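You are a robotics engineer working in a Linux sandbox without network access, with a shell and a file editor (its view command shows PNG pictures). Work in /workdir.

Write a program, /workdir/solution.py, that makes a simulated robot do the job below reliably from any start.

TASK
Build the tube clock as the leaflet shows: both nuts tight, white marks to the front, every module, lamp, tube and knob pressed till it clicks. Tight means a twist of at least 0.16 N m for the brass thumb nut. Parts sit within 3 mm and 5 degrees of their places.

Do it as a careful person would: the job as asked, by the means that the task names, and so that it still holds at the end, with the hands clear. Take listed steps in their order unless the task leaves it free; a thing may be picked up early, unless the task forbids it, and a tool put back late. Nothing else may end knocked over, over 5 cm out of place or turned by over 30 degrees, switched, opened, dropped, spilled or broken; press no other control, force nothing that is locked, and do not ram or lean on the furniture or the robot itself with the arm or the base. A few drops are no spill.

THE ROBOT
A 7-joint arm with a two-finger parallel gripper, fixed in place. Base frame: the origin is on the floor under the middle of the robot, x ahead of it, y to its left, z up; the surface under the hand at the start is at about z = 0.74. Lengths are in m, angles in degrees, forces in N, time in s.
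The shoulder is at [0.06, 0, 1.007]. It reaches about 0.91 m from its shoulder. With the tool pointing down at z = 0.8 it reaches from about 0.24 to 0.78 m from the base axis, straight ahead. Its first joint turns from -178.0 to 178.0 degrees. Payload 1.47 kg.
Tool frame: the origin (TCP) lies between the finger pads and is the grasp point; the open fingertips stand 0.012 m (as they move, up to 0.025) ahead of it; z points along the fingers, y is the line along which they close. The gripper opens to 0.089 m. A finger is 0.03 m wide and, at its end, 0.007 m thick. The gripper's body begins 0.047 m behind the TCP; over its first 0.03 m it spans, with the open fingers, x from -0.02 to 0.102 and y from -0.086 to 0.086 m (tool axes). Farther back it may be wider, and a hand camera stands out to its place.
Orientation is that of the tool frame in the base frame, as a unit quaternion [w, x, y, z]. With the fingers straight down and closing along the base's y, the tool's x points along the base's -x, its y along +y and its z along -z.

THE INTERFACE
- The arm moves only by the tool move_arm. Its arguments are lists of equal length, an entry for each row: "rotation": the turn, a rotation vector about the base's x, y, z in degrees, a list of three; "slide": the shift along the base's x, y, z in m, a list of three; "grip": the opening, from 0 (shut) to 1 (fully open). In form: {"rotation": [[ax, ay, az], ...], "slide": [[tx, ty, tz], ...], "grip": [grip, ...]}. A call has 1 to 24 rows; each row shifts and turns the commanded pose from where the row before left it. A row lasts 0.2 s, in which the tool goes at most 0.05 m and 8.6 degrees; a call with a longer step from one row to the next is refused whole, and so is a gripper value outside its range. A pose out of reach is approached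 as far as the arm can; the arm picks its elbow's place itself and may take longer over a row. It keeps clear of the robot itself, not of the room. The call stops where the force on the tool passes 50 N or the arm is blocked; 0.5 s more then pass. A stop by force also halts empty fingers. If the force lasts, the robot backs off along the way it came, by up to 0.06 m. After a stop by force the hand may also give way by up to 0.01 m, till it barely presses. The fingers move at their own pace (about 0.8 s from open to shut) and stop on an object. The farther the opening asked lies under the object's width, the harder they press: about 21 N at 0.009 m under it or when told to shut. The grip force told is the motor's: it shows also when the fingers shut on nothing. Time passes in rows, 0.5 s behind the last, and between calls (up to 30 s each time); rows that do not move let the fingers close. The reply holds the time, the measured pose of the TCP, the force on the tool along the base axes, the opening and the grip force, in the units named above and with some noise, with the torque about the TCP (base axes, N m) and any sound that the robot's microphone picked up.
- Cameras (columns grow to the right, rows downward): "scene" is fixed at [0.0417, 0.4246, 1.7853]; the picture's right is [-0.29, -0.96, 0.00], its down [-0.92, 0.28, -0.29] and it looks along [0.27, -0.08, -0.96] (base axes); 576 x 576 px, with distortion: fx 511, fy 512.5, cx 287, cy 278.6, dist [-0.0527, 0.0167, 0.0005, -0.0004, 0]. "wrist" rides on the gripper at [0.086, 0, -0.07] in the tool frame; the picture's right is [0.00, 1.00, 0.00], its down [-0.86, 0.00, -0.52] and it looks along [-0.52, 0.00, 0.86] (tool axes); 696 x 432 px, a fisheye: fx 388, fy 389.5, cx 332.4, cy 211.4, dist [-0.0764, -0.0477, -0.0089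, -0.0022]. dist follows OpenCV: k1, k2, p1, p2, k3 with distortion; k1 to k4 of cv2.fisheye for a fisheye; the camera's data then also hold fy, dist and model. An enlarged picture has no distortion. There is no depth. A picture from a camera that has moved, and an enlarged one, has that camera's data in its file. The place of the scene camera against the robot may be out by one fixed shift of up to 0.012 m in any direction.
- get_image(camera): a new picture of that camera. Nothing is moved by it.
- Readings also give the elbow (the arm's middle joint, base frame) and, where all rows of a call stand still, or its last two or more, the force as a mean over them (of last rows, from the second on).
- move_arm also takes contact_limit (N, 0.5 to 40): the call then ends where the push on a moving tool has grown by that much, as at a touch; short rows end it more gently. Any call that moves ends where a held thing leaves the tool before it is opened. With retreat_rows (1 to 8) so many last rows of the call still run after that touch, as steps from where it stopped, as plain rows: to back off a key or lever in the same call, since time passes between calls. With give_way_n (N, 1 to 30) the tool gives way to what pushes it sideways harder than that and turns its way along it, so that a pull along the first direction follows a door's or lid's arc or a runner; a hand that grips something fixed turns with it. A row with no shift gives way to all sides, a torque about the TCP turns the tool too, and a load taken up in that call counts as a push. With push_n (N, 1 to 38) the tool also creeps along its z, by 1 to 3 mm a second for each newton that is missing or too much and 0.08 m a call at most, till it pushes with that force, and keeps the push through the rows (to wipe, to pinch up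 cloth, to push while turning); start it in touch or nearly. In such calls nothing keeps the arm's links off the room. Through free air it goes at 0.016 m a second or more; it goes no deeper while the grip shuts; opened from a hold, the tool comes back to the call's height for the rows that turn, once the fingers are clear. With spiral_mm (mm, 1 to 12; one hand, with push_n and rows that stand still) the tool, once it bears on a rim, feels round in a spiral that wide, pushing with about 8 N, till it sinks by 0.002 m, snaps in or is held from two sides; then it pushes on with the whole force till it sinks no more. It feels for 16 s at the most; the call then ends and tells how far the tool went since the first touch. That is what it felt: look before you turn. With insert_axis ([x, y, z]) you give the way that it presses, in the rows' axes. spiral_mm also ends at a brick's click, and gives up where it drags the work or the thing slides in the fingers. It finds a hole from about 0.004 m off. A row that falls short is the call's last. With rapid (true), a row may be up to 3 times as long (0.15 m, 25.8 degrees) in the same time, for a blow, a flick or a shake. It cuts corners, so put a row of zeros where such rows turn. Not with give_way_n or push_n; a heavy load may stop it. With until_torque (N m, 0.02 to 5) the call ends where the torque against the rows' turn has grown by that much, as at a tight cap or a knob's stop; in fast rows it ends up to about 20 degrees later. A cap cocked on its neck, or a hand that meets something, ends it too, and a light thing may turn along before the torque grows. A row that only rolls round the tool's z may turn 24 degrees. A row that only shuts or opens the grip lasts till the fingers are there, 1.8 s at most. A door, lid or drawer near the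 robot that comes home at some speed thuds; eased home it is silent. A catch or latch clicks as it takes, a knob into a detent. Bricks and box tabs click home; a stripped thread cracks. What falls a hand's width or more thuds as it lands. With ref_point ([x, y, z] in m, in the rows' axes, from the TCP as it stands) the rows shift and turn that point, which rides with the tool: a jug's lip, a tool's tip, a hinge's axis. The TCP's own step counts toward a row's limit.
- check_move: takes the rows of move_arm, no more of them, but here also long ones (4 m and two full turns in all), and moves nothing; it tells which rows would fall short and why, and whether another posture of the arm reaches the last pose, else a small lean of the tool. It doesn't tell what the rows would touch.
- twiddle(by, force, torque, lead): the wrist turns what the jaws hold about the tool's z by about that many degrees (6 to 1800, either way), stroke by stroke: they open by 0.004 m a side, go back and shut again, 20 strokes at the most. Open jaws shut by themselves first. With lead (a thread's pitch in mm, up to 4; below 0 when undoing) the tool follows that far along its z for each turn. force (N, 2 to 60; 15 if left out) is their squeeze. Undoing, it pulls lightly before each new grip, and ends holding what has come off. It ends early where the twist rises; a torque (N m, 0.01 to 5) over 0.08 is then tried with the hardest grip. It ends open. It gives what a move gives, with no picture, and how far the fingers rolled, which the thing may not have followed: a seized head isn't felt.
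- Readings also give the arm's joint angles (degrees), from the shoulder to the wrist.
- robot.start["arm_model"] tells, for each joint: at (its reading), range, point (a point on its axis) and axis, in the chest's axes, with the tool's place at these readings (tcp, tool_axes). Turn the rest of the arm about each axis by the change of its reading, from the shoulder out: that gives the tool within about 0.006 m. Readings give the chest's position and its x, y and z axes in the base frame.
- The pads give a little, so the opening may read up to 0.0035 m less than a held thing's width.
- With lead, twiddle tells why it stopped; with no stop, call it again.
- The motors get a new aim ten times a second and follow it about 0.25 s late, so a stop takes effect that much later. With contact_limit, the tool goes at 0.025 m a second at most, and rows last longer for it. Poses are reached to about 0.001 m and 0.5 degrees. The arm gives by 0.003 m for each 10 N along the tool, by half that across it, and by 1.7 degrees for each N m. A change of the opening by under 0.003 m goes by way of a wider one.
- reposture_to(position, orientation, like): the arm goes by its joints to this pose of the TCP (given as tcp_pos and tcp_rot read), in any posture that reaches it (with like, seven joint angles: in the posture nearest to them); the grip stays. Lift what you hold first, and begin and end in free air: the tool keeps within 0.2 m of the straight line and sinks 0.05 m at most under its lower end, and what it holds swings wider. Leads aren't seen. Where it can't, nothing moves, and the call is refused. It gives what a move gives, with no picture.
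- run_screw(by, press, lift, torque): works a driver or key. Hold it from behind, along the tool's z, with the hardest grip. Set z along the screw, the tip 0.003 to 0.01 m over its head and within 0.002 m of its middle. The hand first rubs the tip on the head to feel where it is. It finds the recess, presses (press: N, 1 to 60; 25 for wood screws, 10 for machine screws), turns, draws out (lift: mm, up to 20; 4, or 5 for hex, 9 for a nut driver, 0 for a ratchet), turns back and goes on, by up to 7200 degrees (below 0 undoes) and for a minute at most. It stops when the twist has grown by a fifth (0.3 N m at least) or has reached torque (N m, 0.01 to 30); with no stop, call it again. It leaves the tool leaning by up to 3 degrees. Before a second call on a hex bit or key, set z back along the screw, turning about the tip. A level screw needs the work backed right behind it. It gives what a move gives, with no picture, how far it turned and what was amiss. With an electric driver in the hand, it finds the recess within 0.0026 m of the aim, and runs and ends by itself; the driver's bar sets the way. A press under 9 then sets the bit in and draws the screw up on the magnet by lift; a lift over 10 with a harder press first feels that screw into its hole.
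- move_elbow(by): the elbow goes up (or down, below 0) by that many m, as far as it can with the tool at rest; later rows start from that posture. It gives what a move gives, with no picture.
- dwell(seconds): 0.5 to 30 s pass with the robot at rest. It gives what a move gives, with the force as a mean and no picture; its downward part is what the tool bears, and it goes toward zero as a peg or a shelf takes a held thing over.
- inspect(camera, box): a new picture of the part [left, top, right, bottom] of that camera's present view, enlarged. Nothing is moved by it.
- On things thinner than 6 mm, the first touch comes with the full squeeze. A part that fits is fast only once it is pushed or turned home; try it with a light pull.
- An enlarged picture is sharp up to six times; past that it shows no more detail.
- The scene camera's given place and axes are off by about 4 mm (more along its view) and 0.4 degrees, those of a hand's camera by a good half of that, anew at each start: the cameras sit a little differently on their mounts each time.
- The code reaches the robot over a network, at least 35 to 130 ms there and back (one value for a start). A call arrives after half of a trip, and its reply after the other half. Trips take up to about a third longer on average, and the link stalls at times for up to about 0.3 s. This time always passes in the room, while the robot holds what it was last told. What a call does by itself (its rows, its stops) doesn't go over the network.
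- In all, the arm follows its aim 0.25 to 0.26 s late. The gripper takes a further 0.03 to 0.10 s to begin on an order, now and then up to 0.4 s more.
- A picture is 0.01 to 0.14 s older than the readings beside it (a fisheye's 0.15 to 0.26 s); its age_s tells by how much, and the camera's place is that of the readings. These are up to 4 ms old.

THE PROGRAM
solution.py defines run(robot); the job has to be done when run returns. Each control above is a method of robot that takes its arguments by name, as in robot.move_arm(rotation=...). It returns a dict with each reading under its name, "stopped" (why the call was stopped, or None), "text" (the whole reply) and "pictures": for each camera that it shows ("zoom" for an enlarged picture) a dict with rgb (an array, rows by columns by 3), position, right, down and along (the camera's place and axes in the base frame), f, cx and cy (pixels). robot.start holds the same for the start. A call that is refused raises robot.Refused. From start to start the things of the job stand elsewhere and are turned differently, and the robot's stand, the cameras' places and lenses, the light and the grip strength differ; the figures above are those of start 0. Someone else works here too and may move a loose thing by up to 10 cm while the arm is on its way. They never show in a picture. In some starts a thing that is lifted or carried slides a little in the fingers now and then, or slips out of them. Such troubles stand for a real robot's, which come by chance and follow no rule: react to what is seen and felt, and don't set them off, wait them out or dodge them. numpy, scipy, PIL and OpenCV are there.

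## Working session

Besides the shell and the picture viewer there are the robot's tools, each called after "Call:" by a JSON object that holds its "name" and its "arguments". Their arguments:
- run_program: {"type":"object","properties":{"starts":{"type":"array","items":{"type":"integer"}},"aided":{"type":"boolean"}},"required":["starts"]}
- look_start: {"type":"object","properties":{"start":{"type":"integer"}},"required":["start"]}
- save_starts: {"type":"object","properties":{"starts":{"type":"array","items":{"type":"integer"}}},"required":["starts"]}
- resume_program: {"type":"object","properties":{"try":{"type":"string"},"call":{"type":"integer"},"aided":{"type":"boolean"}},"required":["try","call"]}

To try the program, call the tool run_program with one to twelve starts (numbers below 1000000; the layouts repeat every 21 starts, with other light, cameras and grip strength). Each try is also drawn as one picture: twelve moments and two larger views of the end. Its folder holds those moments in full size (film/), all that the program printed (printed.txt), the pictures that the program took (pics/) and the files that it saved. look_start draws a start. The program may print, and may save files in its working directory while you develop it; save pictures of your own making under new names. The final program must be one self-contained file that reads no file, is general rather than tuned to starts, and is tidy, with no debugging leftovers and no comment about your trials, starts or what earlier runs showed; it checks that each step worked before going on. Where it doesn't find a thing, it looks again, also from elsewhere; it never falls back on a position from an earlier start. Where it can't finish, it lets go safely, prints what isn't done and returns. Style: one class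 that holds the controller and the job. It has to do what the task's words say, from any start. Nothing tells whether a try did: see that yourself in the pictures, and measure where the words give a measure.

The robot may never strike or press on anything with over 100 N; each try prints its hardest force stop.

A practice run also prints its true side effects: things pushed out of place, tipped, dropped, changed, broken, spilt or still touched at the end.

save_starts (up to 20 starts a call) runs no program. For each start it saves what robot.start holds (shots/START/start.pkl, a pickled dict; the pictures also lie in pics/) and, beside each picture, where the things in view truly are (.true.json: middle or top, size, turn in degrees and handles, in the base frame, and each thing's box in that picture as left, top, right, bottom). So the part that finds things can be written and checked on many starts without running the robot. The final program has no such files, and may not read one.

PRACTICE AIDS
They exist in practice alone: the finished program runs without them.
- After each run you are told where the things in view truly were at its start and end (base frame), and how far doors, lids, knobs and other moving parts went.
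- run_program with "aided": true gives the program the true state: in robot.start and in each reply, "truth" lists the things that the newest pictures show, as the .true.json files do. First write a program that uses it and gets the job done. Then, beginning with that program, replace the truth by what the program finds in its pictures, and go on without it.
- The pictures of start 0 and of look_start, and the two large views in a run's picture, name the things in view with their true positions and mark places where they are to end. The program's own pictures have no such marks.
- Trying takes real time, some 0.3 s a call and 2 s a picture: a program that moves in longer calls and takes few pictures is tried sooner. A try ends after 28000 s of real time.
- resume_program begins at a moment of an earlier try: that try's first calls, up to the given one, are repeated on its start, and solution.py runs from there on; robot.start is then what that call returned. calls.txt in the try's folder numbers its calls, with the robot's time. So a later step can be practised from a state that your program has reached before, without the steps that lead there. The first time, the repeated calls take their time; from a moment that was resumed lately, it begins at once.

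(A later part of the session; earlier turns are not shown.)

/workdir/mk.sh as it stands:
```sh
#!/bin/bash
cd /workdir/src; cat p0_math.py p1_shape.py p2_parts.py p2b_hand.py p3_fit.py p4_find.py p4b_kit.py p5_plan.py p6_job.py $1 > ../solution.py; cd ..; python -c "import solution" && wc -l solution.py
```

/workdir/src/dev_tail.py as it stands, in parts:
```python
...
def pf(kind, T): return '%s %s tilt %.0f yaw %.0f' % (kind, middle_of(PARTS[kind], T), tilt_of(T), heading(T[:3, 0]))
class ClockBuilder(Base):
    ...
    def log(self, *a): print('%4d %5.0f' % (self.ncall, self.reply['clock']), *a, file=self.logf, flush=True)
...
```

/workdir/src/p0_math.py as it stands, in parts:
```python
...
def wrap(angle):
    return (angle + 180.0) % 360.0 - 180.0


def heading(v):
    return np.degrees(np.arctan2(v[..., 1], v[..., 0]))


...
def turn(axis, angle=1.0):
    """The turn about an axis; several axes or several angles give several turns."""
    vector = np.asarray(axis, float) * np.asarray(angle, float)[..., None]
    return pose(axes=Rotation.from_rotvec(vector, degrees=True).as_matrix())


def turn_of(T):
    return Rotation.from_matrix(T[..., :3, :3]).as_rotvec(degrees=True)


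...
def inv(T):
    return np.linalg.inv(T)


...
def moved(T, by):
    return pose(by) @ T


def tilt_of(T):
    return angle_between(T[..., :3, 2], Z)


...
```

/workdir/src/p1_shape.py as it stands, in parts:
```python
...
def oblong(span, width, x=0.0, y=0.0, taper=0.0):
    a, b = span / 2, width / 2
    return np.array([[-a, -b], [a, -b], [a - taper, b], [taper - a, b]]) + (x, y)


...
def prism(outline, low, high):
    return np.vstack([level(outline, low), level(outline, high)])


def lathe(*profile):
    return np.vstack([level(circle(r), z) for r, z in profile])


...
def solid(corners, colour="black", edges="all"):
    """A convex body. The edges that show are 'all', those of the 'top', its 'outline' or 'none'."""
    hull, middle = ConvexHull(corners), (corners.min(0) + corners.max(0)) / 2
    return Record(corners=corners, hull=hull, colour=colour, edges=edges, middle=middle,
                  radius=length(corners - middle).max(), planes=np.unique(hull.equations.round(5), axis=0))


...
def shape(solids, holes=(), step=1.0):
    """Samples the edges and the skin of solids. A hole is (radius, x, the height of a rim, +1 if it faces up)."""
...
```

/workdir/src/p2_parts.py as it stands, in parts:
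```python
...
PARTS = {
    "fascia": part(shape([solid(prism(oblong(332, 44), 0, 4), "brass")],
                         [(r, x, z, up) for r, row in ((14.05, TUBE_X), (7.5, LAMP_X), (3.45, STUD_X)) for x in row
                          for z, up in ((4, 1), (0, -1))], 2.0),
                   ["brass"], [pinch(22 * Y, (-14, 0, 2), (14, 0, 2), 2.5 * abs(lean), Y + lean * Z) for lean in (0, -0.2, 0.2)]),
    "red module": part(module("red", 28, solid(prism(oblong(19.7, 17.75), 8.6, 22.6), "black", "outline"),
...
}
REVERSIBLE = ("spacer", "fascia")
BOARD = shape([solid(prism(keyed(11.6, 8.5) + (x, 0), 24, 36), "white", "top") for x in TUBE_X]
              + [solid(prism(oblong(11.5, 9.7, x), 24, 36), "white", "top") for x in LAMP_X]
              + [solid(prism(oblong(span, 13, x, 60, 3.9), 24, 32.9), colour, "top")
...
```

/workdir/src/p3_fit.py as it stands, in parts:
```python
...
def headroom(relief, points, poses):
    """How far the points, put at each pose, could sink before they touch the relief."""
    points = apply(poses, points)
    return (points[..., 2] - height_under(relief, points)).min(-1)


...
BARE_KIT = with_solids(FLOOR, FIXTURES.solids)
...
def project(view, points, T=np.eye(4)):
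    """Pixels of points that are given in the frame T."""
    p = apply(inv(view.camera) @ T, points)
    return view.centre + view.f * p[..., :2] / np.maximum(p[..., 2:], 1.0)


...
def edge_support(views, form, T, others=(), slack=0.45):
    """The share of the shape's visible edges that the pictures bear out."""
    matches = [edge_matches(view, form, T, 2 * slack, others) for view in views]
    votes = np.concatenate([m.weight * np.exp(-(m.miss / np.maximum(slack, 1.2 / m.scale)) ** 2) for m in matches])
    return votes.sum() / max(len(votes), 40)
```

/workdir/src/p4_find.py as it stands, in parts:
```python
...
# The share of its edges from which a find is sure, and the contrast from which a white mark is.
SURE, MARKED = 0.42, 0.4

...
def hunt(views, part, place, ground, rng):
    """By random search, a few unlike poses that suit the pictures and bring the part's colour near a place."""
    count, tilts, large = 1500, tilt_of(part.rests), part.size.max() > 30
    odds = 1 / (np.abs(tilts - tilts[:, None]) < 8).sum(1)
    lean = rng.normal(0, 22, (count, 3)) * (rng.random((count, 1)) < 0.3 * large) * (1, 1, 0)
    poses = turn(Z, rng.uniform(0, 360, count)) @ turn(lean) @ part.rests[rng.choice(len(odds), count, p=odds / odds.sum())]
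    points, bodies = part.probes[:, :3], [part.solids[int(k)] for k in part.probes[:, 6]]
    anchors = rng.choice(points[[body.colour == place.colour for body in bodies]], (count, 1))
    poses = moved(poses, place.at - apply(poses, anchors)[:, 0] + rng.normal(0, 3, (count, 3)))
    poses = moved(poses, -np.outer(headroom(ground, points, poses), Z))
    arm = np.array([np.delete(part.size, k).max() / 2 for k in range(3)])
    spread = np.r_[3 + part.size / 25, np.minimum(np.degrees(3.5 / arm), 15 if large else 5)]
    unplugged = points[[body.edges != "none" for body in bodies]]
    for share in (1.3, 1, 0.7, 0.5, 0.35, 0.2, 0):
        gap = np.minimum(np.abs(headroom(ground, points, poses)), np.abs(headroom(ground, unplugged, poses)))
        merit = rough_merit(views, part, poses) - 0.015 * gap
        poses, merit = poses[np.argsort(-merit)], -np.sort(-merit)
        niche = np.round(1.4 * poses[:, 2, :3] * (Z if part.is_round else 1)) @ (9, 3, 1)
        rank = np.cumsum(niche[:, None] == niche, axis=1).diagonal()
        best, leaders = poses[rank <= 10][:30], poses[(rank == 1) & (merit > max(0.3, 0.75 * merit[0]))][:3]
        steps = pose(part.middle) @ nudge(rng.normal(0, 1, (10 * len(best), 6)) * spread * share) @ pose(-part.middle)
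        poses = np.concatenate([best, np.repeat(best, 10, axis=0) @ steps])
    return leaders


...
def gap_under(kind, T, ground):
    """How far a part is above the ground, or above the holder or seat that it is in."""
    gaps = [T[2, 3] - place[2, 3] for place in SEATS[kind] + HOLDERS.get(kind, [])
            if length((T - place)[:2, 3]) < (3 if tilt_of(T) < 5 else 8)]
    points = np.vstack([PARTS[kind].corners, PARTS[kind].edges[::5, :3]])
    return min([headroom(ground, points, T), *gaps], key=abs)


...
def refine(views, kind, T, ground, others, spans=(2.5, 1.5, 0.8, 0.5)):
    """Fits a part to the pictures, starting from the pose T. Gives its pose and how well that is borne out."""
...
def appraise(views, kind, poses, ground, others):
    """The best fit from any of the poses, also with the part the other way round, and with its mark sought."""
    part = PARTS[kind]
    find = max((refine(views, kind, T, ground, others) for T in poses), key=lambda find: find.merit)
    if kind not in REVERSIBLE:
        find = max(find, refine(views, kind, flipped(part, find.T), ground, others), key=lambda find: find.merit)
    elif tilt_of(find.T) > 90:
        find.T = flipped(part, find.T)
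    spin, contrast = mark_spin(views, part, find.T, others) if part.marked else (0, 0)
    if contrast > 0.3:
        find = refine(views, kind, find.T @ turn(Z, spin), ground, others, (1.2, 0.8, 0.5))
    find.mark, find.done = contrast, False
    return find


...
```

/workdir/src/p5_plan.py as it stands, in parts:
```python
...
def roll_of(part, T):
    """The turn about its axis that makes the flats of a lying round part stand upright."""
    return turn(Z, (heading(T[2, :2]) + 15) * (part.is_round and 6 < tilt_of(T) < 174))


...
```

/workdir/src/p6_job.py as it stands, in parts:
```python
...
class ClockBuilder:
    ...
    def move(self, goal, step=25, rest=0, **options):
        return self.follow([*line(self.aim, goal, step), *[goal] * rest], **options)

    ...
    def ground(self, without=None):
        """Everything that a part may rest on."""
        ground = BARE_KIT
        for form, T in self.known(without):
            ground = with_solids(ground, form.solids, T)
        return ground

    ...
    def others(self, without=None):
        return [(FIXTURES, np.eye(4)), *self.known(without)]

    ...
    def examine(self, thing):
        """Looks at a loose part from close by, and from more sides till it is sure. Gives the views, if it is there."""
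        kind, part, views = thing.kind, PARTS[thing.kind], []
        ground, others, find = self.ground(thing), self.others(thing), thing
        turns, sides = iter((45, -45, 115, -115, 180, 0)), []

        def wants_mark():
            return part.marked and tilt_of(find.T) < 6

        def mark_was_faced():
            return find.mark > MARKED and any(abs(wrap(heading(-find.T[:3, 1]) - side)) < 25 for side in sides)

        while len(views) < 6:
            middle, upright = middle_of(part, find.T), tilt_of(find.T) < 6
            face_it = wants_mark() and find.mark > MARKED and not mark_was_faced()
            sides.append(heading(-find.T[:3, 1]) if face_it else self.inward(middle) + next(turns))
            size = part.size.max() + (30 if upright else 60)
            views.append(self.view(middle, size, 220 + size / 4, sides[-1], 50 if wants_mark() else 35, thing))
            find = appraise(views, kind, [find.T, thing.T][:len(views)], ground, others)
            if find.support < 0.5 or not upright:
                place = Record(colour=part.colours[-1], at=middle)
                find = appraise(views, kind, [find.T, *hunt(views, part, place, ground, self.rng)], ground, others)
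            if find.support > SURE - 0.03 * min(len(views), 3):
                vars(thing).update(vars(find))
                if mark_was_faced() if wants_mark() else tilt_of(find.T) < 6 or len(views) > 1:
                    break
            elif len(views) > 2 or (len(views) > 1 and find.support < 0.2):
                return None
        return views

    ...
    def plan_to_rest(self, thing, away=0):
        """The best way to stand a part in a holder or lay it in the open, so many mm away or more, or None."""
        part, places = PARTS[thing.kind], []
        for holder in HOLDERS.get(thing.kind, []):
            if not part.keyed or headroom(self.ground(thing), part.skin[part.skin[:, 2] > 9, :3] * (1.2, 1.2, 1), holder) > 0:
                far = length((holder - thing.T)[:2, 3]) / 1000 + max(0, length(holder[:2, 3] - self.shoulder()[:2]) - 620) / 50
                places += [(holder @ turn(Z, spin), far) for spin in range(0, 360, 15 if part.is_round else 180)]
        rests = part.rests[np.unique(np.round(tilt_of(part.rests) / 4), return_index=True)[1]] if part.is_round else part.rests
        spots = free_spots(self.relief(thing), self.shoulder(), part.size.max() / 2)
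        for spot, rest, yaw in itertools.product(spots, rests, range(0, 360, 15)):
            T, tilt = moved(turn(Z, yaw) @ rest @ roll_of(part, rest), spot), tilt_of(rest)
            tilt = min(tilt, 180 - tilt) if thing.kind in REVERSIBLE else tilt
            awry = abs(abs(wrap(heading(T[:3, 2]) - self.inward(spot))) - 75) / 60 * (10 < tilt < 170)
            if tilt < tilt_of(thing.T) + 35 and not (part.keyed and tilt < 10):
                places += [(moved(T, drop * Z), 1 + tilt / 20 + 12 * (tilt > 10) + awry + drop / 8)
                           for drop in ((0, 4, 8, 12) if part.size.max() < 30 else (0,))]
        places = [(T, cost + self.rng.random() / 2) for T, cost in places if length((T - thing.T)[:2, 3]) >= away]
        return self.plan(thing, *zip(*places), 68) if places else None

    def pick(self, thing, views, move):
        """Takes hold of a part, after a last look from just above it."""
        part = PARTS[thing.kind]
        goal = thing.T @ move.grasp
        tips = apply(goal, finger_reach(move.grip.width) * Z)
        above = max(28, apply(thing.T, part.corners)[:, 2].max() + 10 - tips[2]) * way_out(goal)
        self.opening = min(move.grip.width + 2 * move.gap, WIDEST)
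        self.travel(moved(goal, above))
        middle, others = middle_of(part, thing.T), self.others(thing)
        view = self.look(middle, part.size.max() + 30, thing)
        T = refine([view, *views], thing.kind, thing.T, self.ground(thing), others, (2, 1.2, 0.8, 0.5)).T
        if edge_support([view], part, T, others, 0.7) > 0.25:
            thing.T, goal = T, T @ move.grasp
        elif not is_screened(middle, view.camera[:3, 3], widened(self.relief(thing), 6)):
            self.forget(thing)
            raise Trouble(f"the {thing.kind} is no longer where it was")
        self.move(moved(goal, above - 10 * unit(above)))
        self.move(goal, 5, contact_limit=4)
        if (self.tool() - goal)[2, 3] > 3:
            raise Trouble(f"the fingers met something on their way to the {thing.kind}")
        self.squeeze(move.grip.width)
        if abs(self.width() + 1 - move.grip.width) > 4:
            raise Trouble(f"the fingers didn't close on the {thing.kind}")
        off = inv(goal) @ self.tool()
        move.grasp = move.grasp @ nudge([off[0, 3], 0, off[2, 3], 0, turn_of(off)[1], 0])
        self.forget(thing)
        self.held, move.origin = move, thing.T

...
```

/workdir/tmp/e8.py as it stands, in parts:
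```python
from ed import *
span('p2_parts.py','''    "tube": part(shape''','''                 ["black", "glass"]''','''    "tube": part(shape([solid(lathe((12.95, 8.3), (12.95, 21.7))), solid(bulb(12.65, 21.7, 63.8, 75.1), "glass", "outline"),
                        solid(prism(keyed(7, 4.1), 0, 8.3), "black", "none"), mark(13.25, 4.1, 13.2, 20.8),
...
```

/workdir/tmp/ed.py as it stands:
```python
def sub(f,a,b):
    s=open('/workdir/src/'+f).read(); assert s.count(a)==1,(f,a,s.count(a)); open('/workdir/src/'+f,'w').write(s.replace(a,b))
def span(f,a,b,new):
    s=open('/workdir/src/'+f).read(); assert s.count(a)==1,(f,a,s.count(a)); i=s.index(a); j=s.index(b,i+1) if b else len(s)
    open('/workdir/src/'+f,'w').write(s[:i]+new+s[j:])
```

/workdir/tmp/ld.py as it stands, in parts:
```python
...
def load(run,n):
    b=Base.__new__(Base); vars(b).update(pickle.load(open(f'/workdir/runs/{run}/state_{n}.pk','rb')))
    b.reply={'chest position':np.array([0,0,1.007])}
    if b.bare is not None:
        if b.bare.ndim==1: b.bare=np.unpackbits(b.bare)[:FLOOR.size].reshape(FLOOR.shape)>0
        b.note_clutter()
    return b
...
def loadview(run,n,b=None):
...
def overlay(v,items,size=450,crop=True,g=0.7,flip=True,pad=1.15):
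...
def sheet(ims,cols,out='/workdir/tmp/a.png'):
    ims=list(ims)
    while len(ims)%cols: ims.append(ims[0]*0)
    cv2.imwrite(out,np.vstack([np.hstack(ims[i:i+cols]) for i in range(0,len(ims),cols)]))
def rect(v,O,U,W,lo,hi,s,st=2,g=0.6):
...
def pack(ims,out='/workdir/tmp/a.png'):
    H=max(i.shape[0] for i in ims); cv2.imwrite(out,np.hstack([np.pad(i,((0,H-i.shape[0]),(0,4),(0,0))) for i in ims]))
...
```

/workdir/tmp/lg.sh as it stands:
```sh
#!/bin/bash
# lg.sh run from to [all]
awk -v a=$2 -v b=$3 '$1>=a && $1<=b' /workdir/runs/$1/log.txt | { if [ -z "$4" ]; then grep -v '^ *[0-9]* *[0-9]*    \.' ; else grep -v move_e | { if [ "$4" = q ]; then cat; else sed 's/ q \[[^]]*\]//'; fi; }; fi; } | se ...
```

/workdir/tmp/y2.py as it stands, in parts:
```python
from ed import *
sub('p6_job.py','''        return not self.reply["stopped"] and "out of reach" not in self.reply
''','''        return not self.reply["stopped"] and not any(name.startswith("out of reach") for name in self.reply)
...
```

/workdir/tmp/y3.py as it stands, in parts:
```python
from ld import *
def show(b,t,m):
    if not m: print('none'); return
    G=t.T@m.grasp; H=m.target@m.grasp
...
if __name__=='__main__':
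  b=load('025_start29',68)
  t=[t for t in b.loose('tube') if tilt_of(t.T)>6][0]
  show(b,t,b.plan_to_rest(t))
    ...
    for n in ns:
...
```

View /workdir/tmp/a.png

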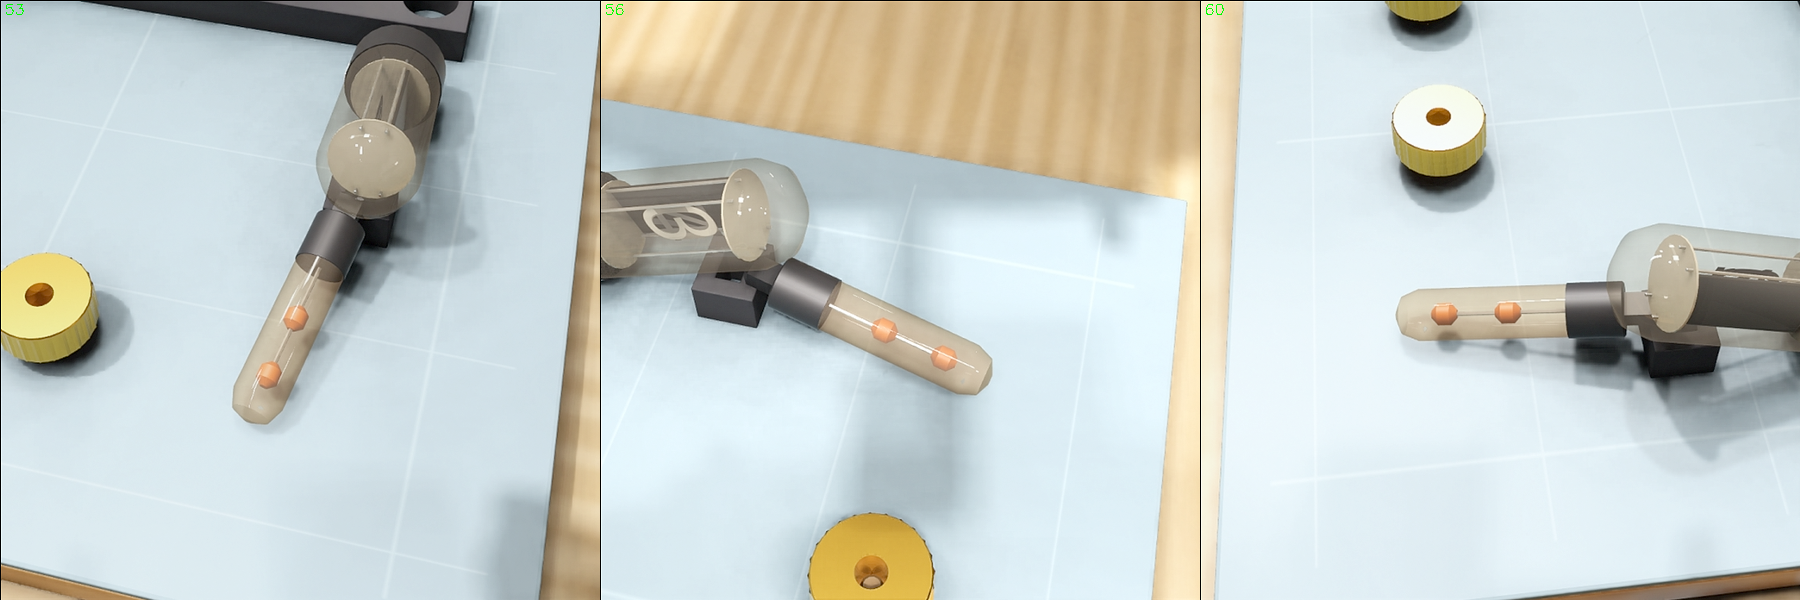

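```bash
cd /workdir/tmp; cat > e.py <<'E'
from ed import *
sub('p4_find.py','''    poses = moved(poses, -np.outer(headroom(ground, points, poses), Z))
''','''    floors = ground, BARE_KIT  # A part may lie on another one, or under it.
    poses = moved(poses, -np.outer(np.choose(np.arange(count) % 2, [headroom(floor, points, poses) for floor in floors]), Z))
''')
sub('p4_find.py','''        gap = np.minimum(np.abs(headroom(ground, points, poses)), np.abs(headroom(ground, unplugged, poses)))
''','''        gap = np.abs([headroom(floor, some, poses) for floor in floors for some in (points, unplugged)]).min(0)
''')
sub('p4_find.py','''    return min([headroom(ground, points, T), *gaps], key=abs)
''','''    return min([headroom(ground, points, T), headroom(BARE_KIT, points, T), *gaps], key=abs)
''')
E
python e.py; cd ..; ./mk.sh dev_tail.py; cd tmp; time python reg.py 030_start41; cat > z1.py <<'E'
from ld import *
run='030_start41'
b=load(run,60)
V=[loadview(run,n) for n in (53,56,60)]
part=PARTS['lamp']; ground=b.ground(); others=b.others()
for k in range(4):
  for n in (1,2):
    place=Record(colour='orange',at=np.array([368.9,-98,23.3]))
    P=hunt(V[:n],part,place,ground,b.rng)
    f=appraise(V[:n],'lamp',P,ground,others); print(n,pf('lamp',f.T),f.support,f.mark)
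E
python z1.py
```

```text
1861 solution.py
030_start41 56s missing {'lamp': 1} wrong [('knob', array([317., 106.,   9.]), 999), ('knob', array([380., 108.,   9.]), 999)] asked [('lamp', 0.41, 3), ('lamp', 0.23, 17)]
1 lamp [368.6 -94.8  14.5] tilt 91 yaw 172 0.7382142907847685 0.4278736114501953
2 lamp [368.1 -91.6  10.4] tilt 99 yaw -18 0.6622068682630393 0.0979307492574056
1 lamp [369.4 -89.8   3.7] tilt 91 yaw -17 0.32929030069352266 0.0
2 lamp [368.1 -91.6  10.4] tilt 99 yaw -24 0.6635741276479736 0.10581437746683757
1 lamp [367.7 -90.6   8.7] tilt 98 yaw 170 0.7264781191010774 0.42519712448120117
2 lamp [368.3 -91.5  10.1] tilt 98 yaw 165 0.579705773554112 0.4778306484222412
1 lamp [368.7 -98.   16.7] tilt 57 yaw 40 0.47356423537512043 0.08096154530843098
2 lamp [368.9 -91.5   9.1] tilt 95 yaw 165 0.49167713291505805 0.3764275709788005
real	0m51.948s
user	1m0.335s
sys	0m1.070s
```

```bash
cd /workdir/tmp; cat > z1.py <<'E'
from ld import *
run='030_start41'
b=load(run,60)
V=[loadview(run,n) for n in (53,56,60)]
part=PARTS['lamp']; ground=b.ground(); others=b.others()
place=Record(colour='orange',at=np.array([368.9,-98,23.3]))
P=hunt(V,part,place,ground,b.rng)
f=appraise(V,'lamp',P,ground,others); print(pf('lamp',f.T),f.support,f.mark)
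sheet([overlay(v,[(part,f.T)],size=600,g=0.5) for v in V],3)
from y3 import show
b.things.append(f)
show(b,f,b.plan_to_rest(f))
b=load(run,81); b.things.append(f)
show(b,f,b.plan_to_rest(f))
E
python z1.py
```

```text
lamp [368.2 -91.4   9.9] tilt 99 yaw 169 0.5604923835319003 0.0020023187001546225
cost 18.21 w 12 gap 6.5 tip [ 0.3  3.5 36.2] lean 9 -> 0 cam 80 -> -149 last -31.0 -72.0 to lamp [-208.6 -120.4    6.2] tilt 90 yaw -59
cost 9.60 w 12 gap 3.5 tip [-1.  -2.8 26.4] lean 41 -> 60 cam -110 -> 180 last 59.0 -154.0 to lamp [375.  -57.   35.1] tilt 0 yaw 110
```

View /workdir/tmp/a.png

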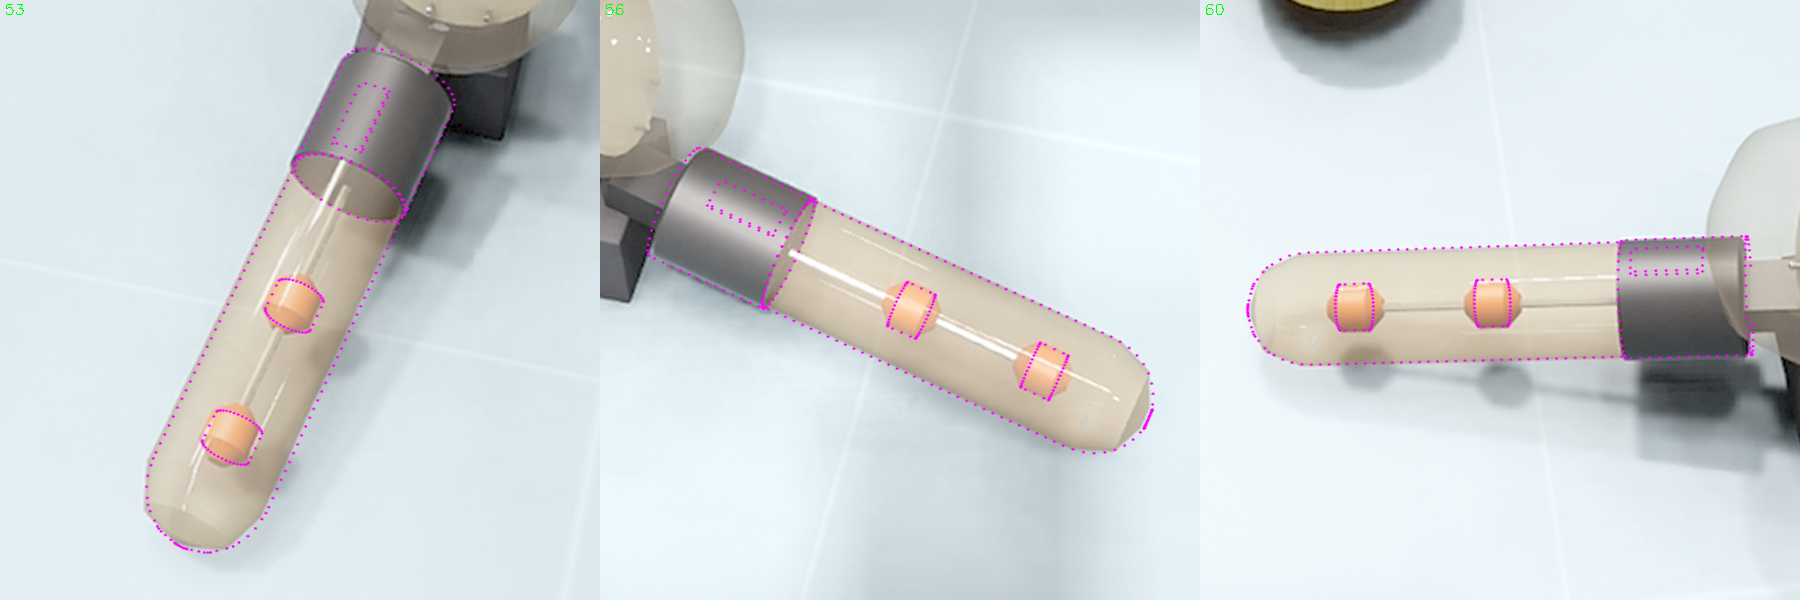

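```bash
cd /workdir; ls runs; for k in tube lamp; do echo $k; grep -h " SEEN $k" runs/0{25,27,28,29,30}*/log.txt | grep 'tilt [0-5] ' | sed 's/.*mark \([-0-9.]*\) views \([0-9]\)/\1/' | sort -n | awk '{a[NR]=$1} END{for(i=1;i<=12;i++) printf "%s ",a[i]; print "... median",a[int(NR/2)],"n",NR}'; done; python - <<'E'
import json,glob
for s in range(21):
    seen={}
    for f in glob.glob(f'/workdir/shots/{s}/pics/*.true.json'):
        d=json.load(open(f)); d=d if isinstance(d,list) else d.get('things',d)
        for t in d:
            if 'colon' in t['name'] or 'fascia' in t['name']: seen[(t['name'][:5],tuple(round(c,2) for c in t['centre']))]=(t.get('yaw'),t.get('tilt'))
    print(s,[(k[0],v) for k,v in seen.items()])
E
```

```text
021_start0
021_start1
021_start2
021_start3
021_start4
021_start6
023_start2
023_start5
023_start6
023_start7
023_start8
025_start26
025_start28
025_start29
025_start30
025_start31
027_start11
027_start13
027_start14
027_start29
027_start31
027_start33
028_start11
028_start13
028_start16
028_start29
028_start31
028_start36
029_start31
030_start17
030_start18
030_start19
030_start37
030_start41
030_start49
tube
0.72 0.97 1.02 1.11 1.13 1.18 1.20 1.20 1.22 1.22 1.24 1.26 ... median 1.47 n 93
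lamp
1.44 1.45 1.46 1.46 1.46 1.48 1.48 1.49 1.50 1.52 1.52 1.52 ... median 1.52 n 28
0 [('gold ', (-45.0, 0)), ('colon', (-45.0, 0)), ('colon', (-45.0, 0))]
1 [('gold ', (-135.0, 0)), ('colon', (-135.0, 0)), ('colon', (-135.0, 0))]
2 [('gold ', (136.0, 23)), ('colon', (-45.0, 0)), ('colon', (-45.0, 0))]
3 [('gold ', (-45.0, 0)), ('colon', (-45.0, 0)), ('colon', (-45.0, 0))]
4 [('gold ', (-45.0, 0)), ('colon', (-45.0, 0)), ('colon', (-45.0, 0))]
5 [('gold ', (-45.0, 0)), ('colon', (-45.0, 0)), ('colon', (-45.0, 0))]
6 [('gold ', (-45.0, 0)), ('colon', (-45.0, 0)), ('colon', (-45.0, 0))]
7 [('gold ', (-45.0, 0)), ('colon', (-45.0, 0)), ('colon', (-45.0, 0))]
8 [('gold ', (-45.0, 0)), ('colon', (-45.0, 0)), ('colon', (-45.0, 0))]
9 [('gold ', (-45.0, 0)), ('colon', (-45.0, 0)), ('colon', (-45.0, 0))]
10 [('gold ', (-45.0, 0)), ('colon', (-45.0, 0)), ('colon', (-45.0, 0))]
11 [('gold ', (-45.0, 0)), ('colon', (-45.0, 0)), ('colon', (-45.0, 0))]
12 [('gold ', (-45.0, 0)), ('colon', (-45.0, 0)), ('colon', (-45.0, 0))]
13 [('gold ', (-45.0, 0)), ('colon', (-45.0, 0)), ('colon', (-45.0, 0))]
14 [('gold ', (-45.0, 0)), ('colon', (-45.0, 0)), ('colon', (-45.0, 0))]
15 [('gold ', (-45.0, 0)), ('colon', (-40.0, 26)), ('colon', (-45.0, 0))]
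16 [('gold ', (-45.0, 0)), ('colon', (-45.0, 0)), ('colon', (-45.0, 0))]
17 [('gold ', (-45.0, 0)), ('colon', (-45.0, 0)), ('colon', (-45.0, 0))]
18 [('gold ', (-45.0, 0)), ('colon', (-45.0, 0)), ('colon', (-45.0, 0))]
19 [('gold ', (-45.0, 0)), ('colon', (-45.0, 0)), ('colon', (-45.0, 0))]
20 [('gold ', (-45.0, 0)), ('colon', (-45.0, 0)), ('colon', (-55.0, 99))]
```

```bash
cd /workdir/tmp; grep -n ' look ' ../runs/030_start17/log.txt | awk '{print $2,$3,$5,$6,$7,$8,$9,$10,$11,$12}' | sed -n '1,6p;60,100p' | cut -c1-90; ./lg.sh 030_start17 0 2000 | grep -n lamp | head -20
```

```text
3 15 [ 0. 25. 30.] 360 TRUE gold fascia
5 19 [-60. 25. 30.] 160 TRUE gold fascia [
7 23 [60. 25. 30.] 160 TRUE gold fascia [
9 27 [-60. 25. 30.] 160 TRUE gold fascia [
11 31 [60. 25. 30.] 160 TRUE gold fascia [
13 35 [ 0. 25. 30.] 160 TRUE gold fascia
346 742 [114. 0.1 87.9] 115 TRUE digit tube [113.9
354 759 [-250.1 18.4 40.9] 105 TRUE digit tube [-250.2
357 768 [-250. 18.5 41. ] 105 TRUE digit tube
364 778 [-113.3 -0.2 88.6] 115 TRUE digit tube [-113.
370 789 [314.8 17.6 41. ] 105 TRUE digit tube
372 795 [314.9 17.7 41. ] 105 TRUE digit tube
379 807 [78.5 -0.7 92.2] 115 TRUE digit tube [77.9
386 822 [-315. 18.4 40.9] 105 TRUE digit tube [-315.2
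388 828 [-315. 18.5 41. ] 105 TRUE digit tube
395 839 [-77.4 -1. 89. ] 115 TRUE digit tube
403 857 [379.9 17.6 41. ] 105 TRUE digit tube
405 863 [379.9 17.4 41. ] 105 TRUE digit tube
412 875 [17.9 0.4 88.3] 115 TRUE digit tube [17.8
420 889 [-380. 18.4 41. ] 105 TRUE digit tube
423 900 [-379.8 18.7 41. ] 105 TRUE digit tube
426 905 [-379.9 18.8 41. ] 105 TRUE digit tube
428 913 [-379.9 18.8 40.9] 105 TRUE digit tube [-380.3
435 926 [-19. 1. 90.] 115 TRUE digit tube [-19.
444 945 [320.1 123.6 8.7] 52 TRUE brass spacer [152.8
446 955 [319.8 124.1 8.6] 52 TRUE brass spacer [152.8
453 964 [139.3 59.5 63.2] 62 TRUE brass thumb nu
461 978 [362. 104.6 8.7] 52 TRUE brass spacer [152.1
463 985 [361.9 104.9 8.6] 52 TRUE brass spacer [152.1
470 996 [-137.6 62.2 63.9] 62 TRUE brass thumb nu
34: 49 95 ADD lamp [-375. -56.9 35. ] tilt 0 yaw -1 sup 0.75 mark 0.53
35: 49 95 ADD lamp [374.8 -57.2 35. ] tilt 0 yaw -1 sup 0.76 mark 0.42
124: 298 636 ATTEMPT lamp [48. 0. 28.] real 1019
125: 298 636 EXAMINE lamp [374.8 -57.2 35. ] tilt 0 yaw -1
126: 301 646 look [374.8 -57.2 35. ] 92 TRUE colon lamp [374.8 -57. 34.5] tilt 0 yaw -0
127: 301 646 SEEN lamp [374.8 -57.8 35.1] tilt 0 yaw -1 sup 0.87 mark 1.46 views 1
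128: 301 646 PLAN 3.2s cost 0.47 w 12 gap 6.5 tip [ 0. 0. 29.3] lean 0 -> 0 cam -61 -> -60 to lamp [48. 0. 59.1] tilt 0 yaw 0
129: 303 654 look [374.8 -57.8 35.1] 92 TRUE colon lamp [374.8 -57. 34.5] tilt 0 yaw -0
130: 307 659 PICKED lamp [374.8 -57.5 35. ] tilt 0 yaw -1
131: 310 664 look [46.6 -1.5 83.9] 102 TRUE colon lamp [46.8 -1.4 83.5] tilt 0 yaw 1
132: 310 664 HOLD lamp [46.6 -1.5 83.9] tilt 0 yaw 0 by [0. 0. 0.] [0. 0. 0.] grip 24.4
133: 314 670 ATTEMPT lamp [-48. 0. 28.] real 1055
134: 314 670 EXAMINE lamp [-375. -56.9 35. ] tilt 0 yaw -1
135: 318 682 look [-375. -56.9 35. ] 92 TRUE colon lamp [-375.5 -56.5 34.5] tilt 0 yaw -0
136: 318 682 SEEN lamp [-375. -56.8 35.1] tilt 0 yaw 0 sup 0.88 mark 1.66 views 1
137: 318 682 PLAN 0.3s cost 0.46 w 12 gap 6.5 tip [ 0. 0. 29.3] lean 0 -> 0 cam -120 -> -120 to lamp [-48. 0. 59.1] tilt 0 yaw 0
138: 320 687 look [-375. -56.8 35.1] 92 TRUE colon lamp [-375.5 -56.5 34.5] tilt 0 yaw -0
139: 324 692 PICKED lamp [-375.1 -56.6 35. ] tilt 0 yaw 1
140: 327 698 look [-46.7 -0.8 83.5] 102 TRUE colon lamp [-45.9 -0.5 82.5] tilt 0 yaw -1
141: 327 698 HOLD lamp [-46.7 -0.8 83.5] tilt 0 yaw -0 by [0.1 0.1 0.1] [ 0. 0. -0.] grip 25.3
```

```bash
cd /workdir/tmp; cat > z1.py <<'E'
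from ld import *
ims=[]
v=loadview('030_start17',310); ims.append(rect(v,(48,0,36),X,Y,(-12,-12),(12,12),20,g=0.5))
v=loadview('030_start17',7); ims.append(rect(v,(48,0,36),X,Y,(-12,-12),(12,12),20,g=0.5))
for n in (53,56,60):
    pass
v=loadview('030_start41',56); ims.append(rect(v,(375,-57,12),X,Y,(-12,-12),(12,12),20,g=0.35))
v=loadview('030_start17',403); print(project(v,np.array([[375,-57,12.]])))
v=loadview('030_start17',310); ims.append(overlay(v,[(PARTS['lamp'],v.held[1])],size=480,g=0.5))
pack(ims)
E
python z1.py; ls ../runs/030_start17/film | head -20
```

```text
[[ 376.5 -177.2]]
00_0s.png
01_35s.png
02_59s.png
03_128s.png
04_174s.png
05_251s.png
06_322s.png
07_404s.png
08_500s.png
09_688s.png
10_857s.png
11_1010s.png
```

View /workdir/tmp/a.png

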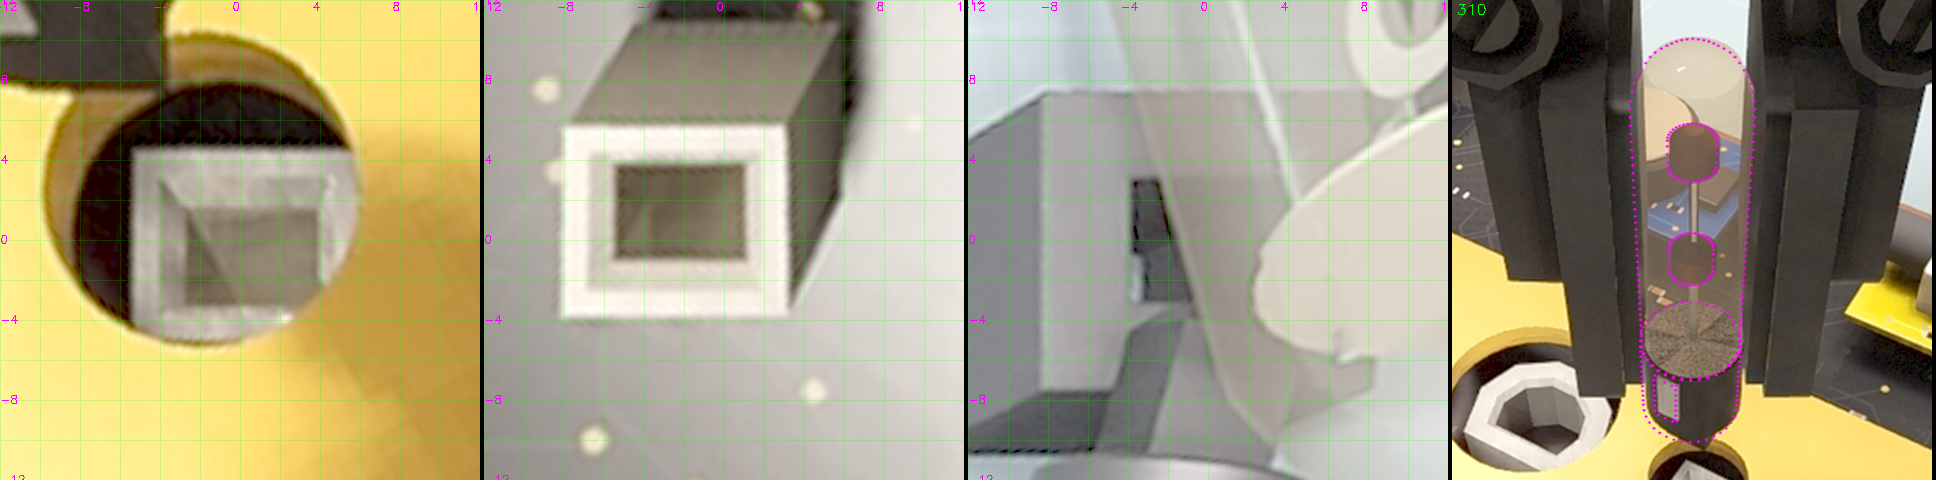

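```bash
cd /workdir/tmp; cat > z1.py <<'E'
from ld import *
run='030_start41'
b=load(run,60)
V=[loadview(run,n) for n in (53,56,60)]
part=PARTS['lamp']; ground=b.ground(); others=b.others()
place=Record(colour='orange',at=np.array([368.9,-98,23.3]))
P=hunt(V,part,place,ground,b.rng)
f=appraise(V,'lamp',P,ground,others); print(pf('lamp',f.T),f.support,f.mark)
spins=np.arange(0,180,7.5)
np.set_printoptions(precision=2)
for w,d in ((6,4.2),(5.6,3.8),(6.4,4.6)):
    B=shape([solid(prism(oblong(w,d),0,8)),solid(lathe((6.25,8),(6.25,21.2)),edges='none')],step=0.5)
    s=np.array([edge_support(V,B,f.T@turn(Z,a),others) for a in spins]); print(w,d,s)
B=shape([solid(prism(oblong(6,4.2),0,8)),solid(lathe((6.25,8),(6.25,21.2)),edges='none')],step=0.5)
s=np.array([edge_support(V,B,f.T@turn(Z,a),others) for a in spins]); T=f.T@turn(Z,spins[s.argmax()]); print(pf('lamp',T),T[:3,:3])
sheet([overlay(v,[(B,T)],size=600,g=0.45,pad=2.2) for v in V],3)
E
python z1.py
```

```text
lamp [368.2 -91.4   9.9] tilt 99 yaw 169 0.5604923835319003 0.0020023187001546225
6 4.2 [0.43 0.35 0.3  0.31 0.31 0.31 0.3  0.29 0.35 0.36 0.36 0.31 0.35 0.4  0.33 0.31 0.31 0.29 0.3  0.3  0.3  0.33 0.43 0.48]
5.6 3.8 [0.38 0.29 0.25 0.24 0.25 0.28 0.3  0.38 0.41 0.34 0.29 0.25 0.29 0.35 0.3  0.26 0.28 0.26 0.24 0.23 0.26 0.32 0.46 0.49]
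6.4 4.6 [0.43 0.37 0.35 0.4  0.35 0.31 0.29 0.23 0.27 0.34 0.41 0.36 0.41 0.45 0.34 0.34 0.32 0.35 0.36 0.33 0.31 0.33 0.43 0.45]
lamp [368.22 -91.44   9.89] tilt 99 yaw -10 [[ 0.98  0.01 -0.18]
 [-0.17 -0.15 -0.97]
 [-0.04  0.99 -0.15]]
```

View /workdir/tmp/a.png

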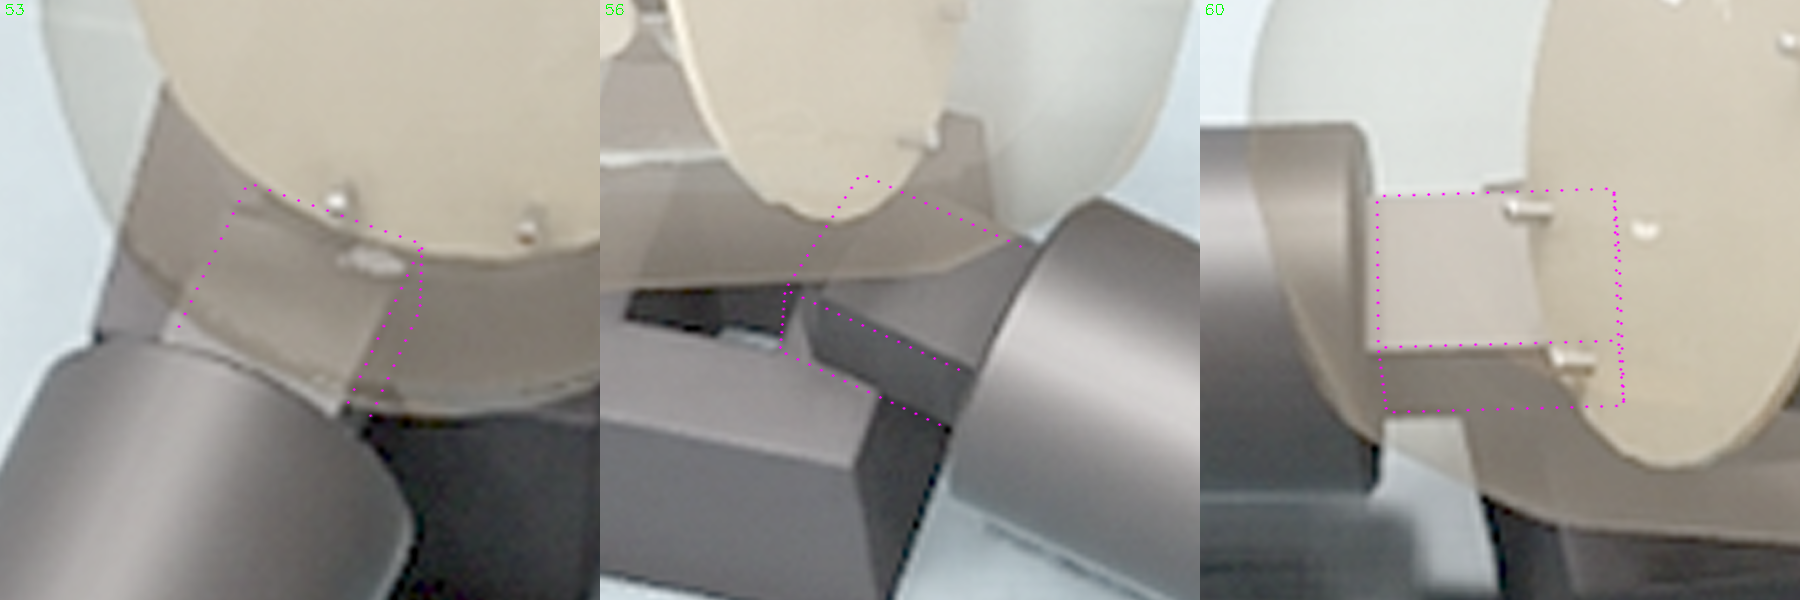

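```bash
cd /workdir/tmp; cat > e.py <<'E'
from ed import *
sub('p2_parts.py','''REVERSIBLE = ("spacer", "fascia")
''','''REVERSIBLE = ("spacer", "fascia")
LAMP_PLUG = shape([solid(prism(oblong(5.9, 4.1), 1, 8)), solid(lathe((6.25, 8), (6.25, 21.2)), edges="none")], step=0.5)
''')
sub('p4_find.py','''SURE, MARKED = 0.42, 0.4''','''SURE, MARKED = 0.42, 0.6''')
sub('p4_find.py','''        find = refine(views, kind, find.T @ turn(Z, spin), ground, others, (1.2, 0.8, 0.5))
''','''        find = refine(views, kind, find.T @ turn(Z, spin), ground, others, (1.2, 0.8, 0.5))
    if kind == "lamp" and contrast < MARKED and tilt_of(find.T) > 45:  # Its flat plug tells its turn, but for a half turn.
        find.T = max(find.T @ turn(Z, np.arange(0, 180, 6)), key=lambda T: edge_support(views, LAMP_PLUG, T, others))
''')
sub('p6_job.py','''        def mark_was_faced():
            return find.mark > MARKED and any(abs(wrap(heading(-find.T[:3, 1]) - side)) < 25 for side in sides)
''','''        def was_faced():
            return any(abs(wrap(heading(-find.T[:3, 1]) - side)) < 25 for side in sides)
''')
sub('p6_job.py','''find.mark > MARKED and not mark_was_faced()''','''find.mark > 0.6 * MARKED and not was_faced()''')
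sub('p6_job.py','''if mark_was_faced() if wants_mark() else''','''if find.mark > MARKED and was_faced() if wants_mark() else''')
sub('p6_job.py','''                places += [(holder @ turn(Z, spin), far) for spin in range(0, 360, 15 if part.is_round else 180)]
''','''                places += [(holder @ turn(Z, spin) @ roll_of(part, thing.T), far)
                           for spin in range(0, 360, 15 if thing.kind == "tube" else 180)]
''')
sub('p6_job.py','''        if edge_support([view], part, T, others, 0.7) > 0.25:
            thing.T, goal = T, T @ move.grasp
''','''        if edge_support([view], part, T, others, 0.7) > 0.25:
            thing.T = T @ turn(Z, -turn_of(inv(thing.T) @ T)[2] * (part.is_round and thing.mark < MARKED))
            goal = thing.T @ move.grasp
''')
E
python e.py; cd ..; grep -H ' HOLD ' runs/0{21,23,25,27,28,29,30}*/log.txt | python -c "
import sys,re
import numpy as np
n=0
for l in sys.stdin:
    m=re.search(r'runs/(\S+)/log.txt: *(\d+) .*HOLD (\w+).* by \[(.*?)\] \[(.*?)\] grip (\S+)',l)
    if not m: continue
    n+=1
    d=np.array(m[4].split(),float); r=np.array(m[5].split(),float)
    if np.linalg.norm(d)>1.5: print(m[1],m[2],m[3],d,r,m[6])
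print(n)
"; grep -H slipped runs/*/log.txt | cut -c1-120
```

```text
021_start0 455 knob [ 0.8 -1.4 -1.5] [-0.   0.1  0. ] 20.9
023_start6 544 tube [ 0.9 -1.7  0.9] [ 0.  -1.8  0. ] 23.6
023_start6 604 tube [0.1 9.7 2.2] [ 0.  16.2 -0. ] 23.1
023_start7 161 red [ 0.8  1.5 -2.5] [ 0.3 -8.2 -0.3] 25.0
025_start29 154 tube [ 0.3 -0.5 -2.1] [-0. -1.  0.] 27.6
027_start14 489 knob [ 0.3 -0.6  1.6] [-0.   5.6  0. ] 25.4
027_start29 122 red [-0.4  0.   1.6] [-0.1 -9.4  0.1] 25.5
028_start13 197 nut [-1.6 -0.6 -1.1] [ 0.   3.1 -0. ] 18.3
028_start16 246 spacer [ 0.1  0.1 -1.6] [-0.  -0.1 -0. ] 27.8
028_start29 150 yellow [ 3.8  0.  -9.6] [ 0.  17.7  0.1] 26.6
030_start19 83 red [ 0.   0.  -1.6] [-0.1 -0.6  0.2] 20.2
030_start19 470 tube [-0.1  0.1 -2.9] [-0.  -1.1  0. ] 21.5
030_start37 86 tube [ 1.5 -1.1 -1.9] [ 0.  -0.8 -0. ] 25.4
484
runs/027_start14/log.txt: 452  1020 RECOVER : the knob has slipped
runs/027_start33/log.txt: 150   421 RECOVER : the fascia has slipped
runs/030_start37/log.txt: 234   553 RECOVER : the fascia has slipped
runs/030_start37/log.txt: 254   592 RECOVER : the fascia has slipped
runs/030_start41/log.txt: 165   419 RECOVER : the spacer has slipped
```

```bash
cd /workdir; grep -n "LAMP_PLUG\|was_faced\|SURE, MARKED" src/*.py | cut -c1-160; tmp/lg.sh 030_start41 155 170 all | cut -c1-200;  tmp/lg.sh 030_start37 226 236 all | cut -c1-200
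```

```text
src/p2_parts.py:98:LAMP_PLUG = shape([solid(prism(oblong(5.9, 4.1), 1, 8)), solid(lathe((6.25, 8), (6.25, 21.2)), edges="none")], step=0.5)
src/p4_find.py:26:SURE, MARKED = 0.42, 0.6
src/p4_find.py:297:        find.T = max(find.T @ turn(Z, np.arange(0, 180, 6)), key=lambda T: edge_support(views, LAMP_PLUG, T, others))
src/p6_job.py:255:        def was_faced():
src/p6_job.py:260:            face_it = wants_mark() and find.mark > 0.6 * MARKED and not was_faced()
src/p6_job.py:270:                if find.mark > MARKED and was_faced() if wants_mark() else tilt_of(find.T) < 6 or len(views) > 1:
 155 399 look [-152. 0. 31.] 44 TRUE brass spacer [-151.5 -0.7 30.8] tilt 0 yaw -44
 155 399 SITS True
 155 399 ATTEMPT spacer [152. 0. 24.] real 560
 155 399 EXAMINE spacer [-404.8 71. 7. ] tilt 0 yaw -70
 156 404 . move_a 21 [-361.7 51.8 136.4] lean 18 F [0.6 1.2 0.2] Mz 0.00 w 88.6 
 157 404 look [-404.8 71. 7. ] 44 TRUE brass spacer [-405.3 70.8 6.8] tilt 0 yaw 120
 157 404 SEEN spacer [-404.8 70.9 7. ] tilt 0 yaw -70 sup 0.84 mark 0.00 views 1
 157 404 PLAN 0.3s cost 2.67 w 14 gap 6.5 tip [-5.5 -3.2 6.4] lean 15 -> 15 cam 140 -> 60 to spacer [152. 0. 31.] tilt 0 yaw -150
 158 410 . move_a 21 [-405.8 70.6 58.7] lean 15 F [-0.1 0.4 0.5] Mz 0.03 w 26.7 
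 159 410 look [-404.8 70.9 7. ] 44 TRUE brass spacer [-405.3 70.8 6.8] tilt 0 yaw 120
 160 411 . move_a 1 [-405.9 70.7 48.7] lean 15 F [ 0.1 -0.6 0.2] Mz -0.02 w 26.7 
 161 412 . move_a 4 {cl4} [-406. 71.1 29.1] lean 15 F [-0.1 0.1 0.1] Mz 0.01 w 26.7 
 162 413 . move_a 1 [-406. 71.1 29.2] lean 15 F [-0.4 -0.8 0.1] Mz -0.02 w 13.9 
 163 414 . move_a 1 [-406. 71.1 29.2] lean 15 F [-0.2 -0.1 0.1] Mz 0.04 w 13.9 
 163 414 PICKED spacer [-404.9 71. 7. ] tilt 0 yaw -70
 164 415 . move_a 5 {cl15} [-405.1 71.4 45.2] lean 15 F [-0.2 0.1 0.2] Mz 0.00 w 13.9 part [-404.5 70.7 16. ]
 165 419 . move_a 21 [ 73.7 12.3 123.8] lean 14 F [0.8 0.8 0.8] Mz -0.02 w 0.0 stopped in row 17: the held thing left the tool; the command part [73.3 10.6 94.6]
 165 419 RECOVER : the spacer has slipped
 166 420 . move_a 1 [ 69.5 11.1 124. ] lean 14 F [0.6 0.5 0.4] Mz -0.03 w 8.1 
 167 421 . move_a 2 [ 70. 11.1 140.5] lean 14 F [ 0.3 -0.3 0. ] Mz -0.02 w 8.1 
 168 428 . move_a 24 [ 10.8 -78.8 261.5] lean 6 F [ 0.2 0.1 -0.4] Mz 0.01 w 88.4 
 169 429 . move_a 3 [ 11.1 -79. 261.3] lean 6 F [ 0.4 0.6 -0.5] Mz 0.01 w 88.4 
 170 429 look [73.7 12.3 0. ] 330 TRUE yellow receive [72. 60.1 35.8] tilt 0 yaw 1
 226 542 . move_a 24 [ 14.4 -119.5 113.1] lean 2 F [-0.6 0.8 0.2] Mz -0.01 w 57.6 
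 227 544 . move_a 10 [ 2.1 -111.4 63.6] lean 0 F [-0.1 0.1 0.6] Mz 0.01 w 57.6 
 228 544 look [ 0.2 -110.1 16. ] 362 TRUE gold fascia [ 0.3 -110. 15.3] tilt 0 yaw 0
 229 546 . move_a 1 [ 0.8 -109.6 54.6] lean 0 F [ 0.3 -0.4 -1.1] Mz 0.01 w 57.6 
 230 547 . move_a 4 {cl4} [ 0.5 -109.3 36.2] lean 0 F [-0.4 -0.6 0.5] Mz -0.02 w 57.6 
 231 548 . move_a 1 [ 1.5 -109.6 36.2] lean 0 F [ 0. 0. -0.3] Mz 0.00 w 44.1 
 232 549 . move_a 1 [ 1. -109.4 36.3] lean 0 F [ 0.4 -0.8 0. ] Mz 0.00 w 44.1 
 232 549 PICKED fascia [ 0.1 -110. 15.9] tilt 0 yaw 0
 233 550 . move_a 5 {cl15} [ 1. -109.8 51.3] lean 0 F [ 0.4 -0.4 -1.2] Mz 0.01 w 44.1 part [ 0.1 -109.9 28.9]
 234 553 . move_a 9 [-0. -3.4 89.7] lean 0 F [ 0.2 -0.6 -0.6] Mz -0.01 w 0.0 stopped in row 8: the held thing left the tool; the commande part [-1. -3.5 67.3]
 234 553 RECOVER : the fascia has slipped
 235 554 . move_a 1 [-0.5 -2.3 90.9] lean 0 F [ 0.2 0.2 -0.1] Mz -0.02 w 7.9 
 236 555 . move_a 6 [ 1.2 -2. 140.3] lean 0 F [ 1. -0.7 -0.5] Mz 0.02 w 7.9 
```

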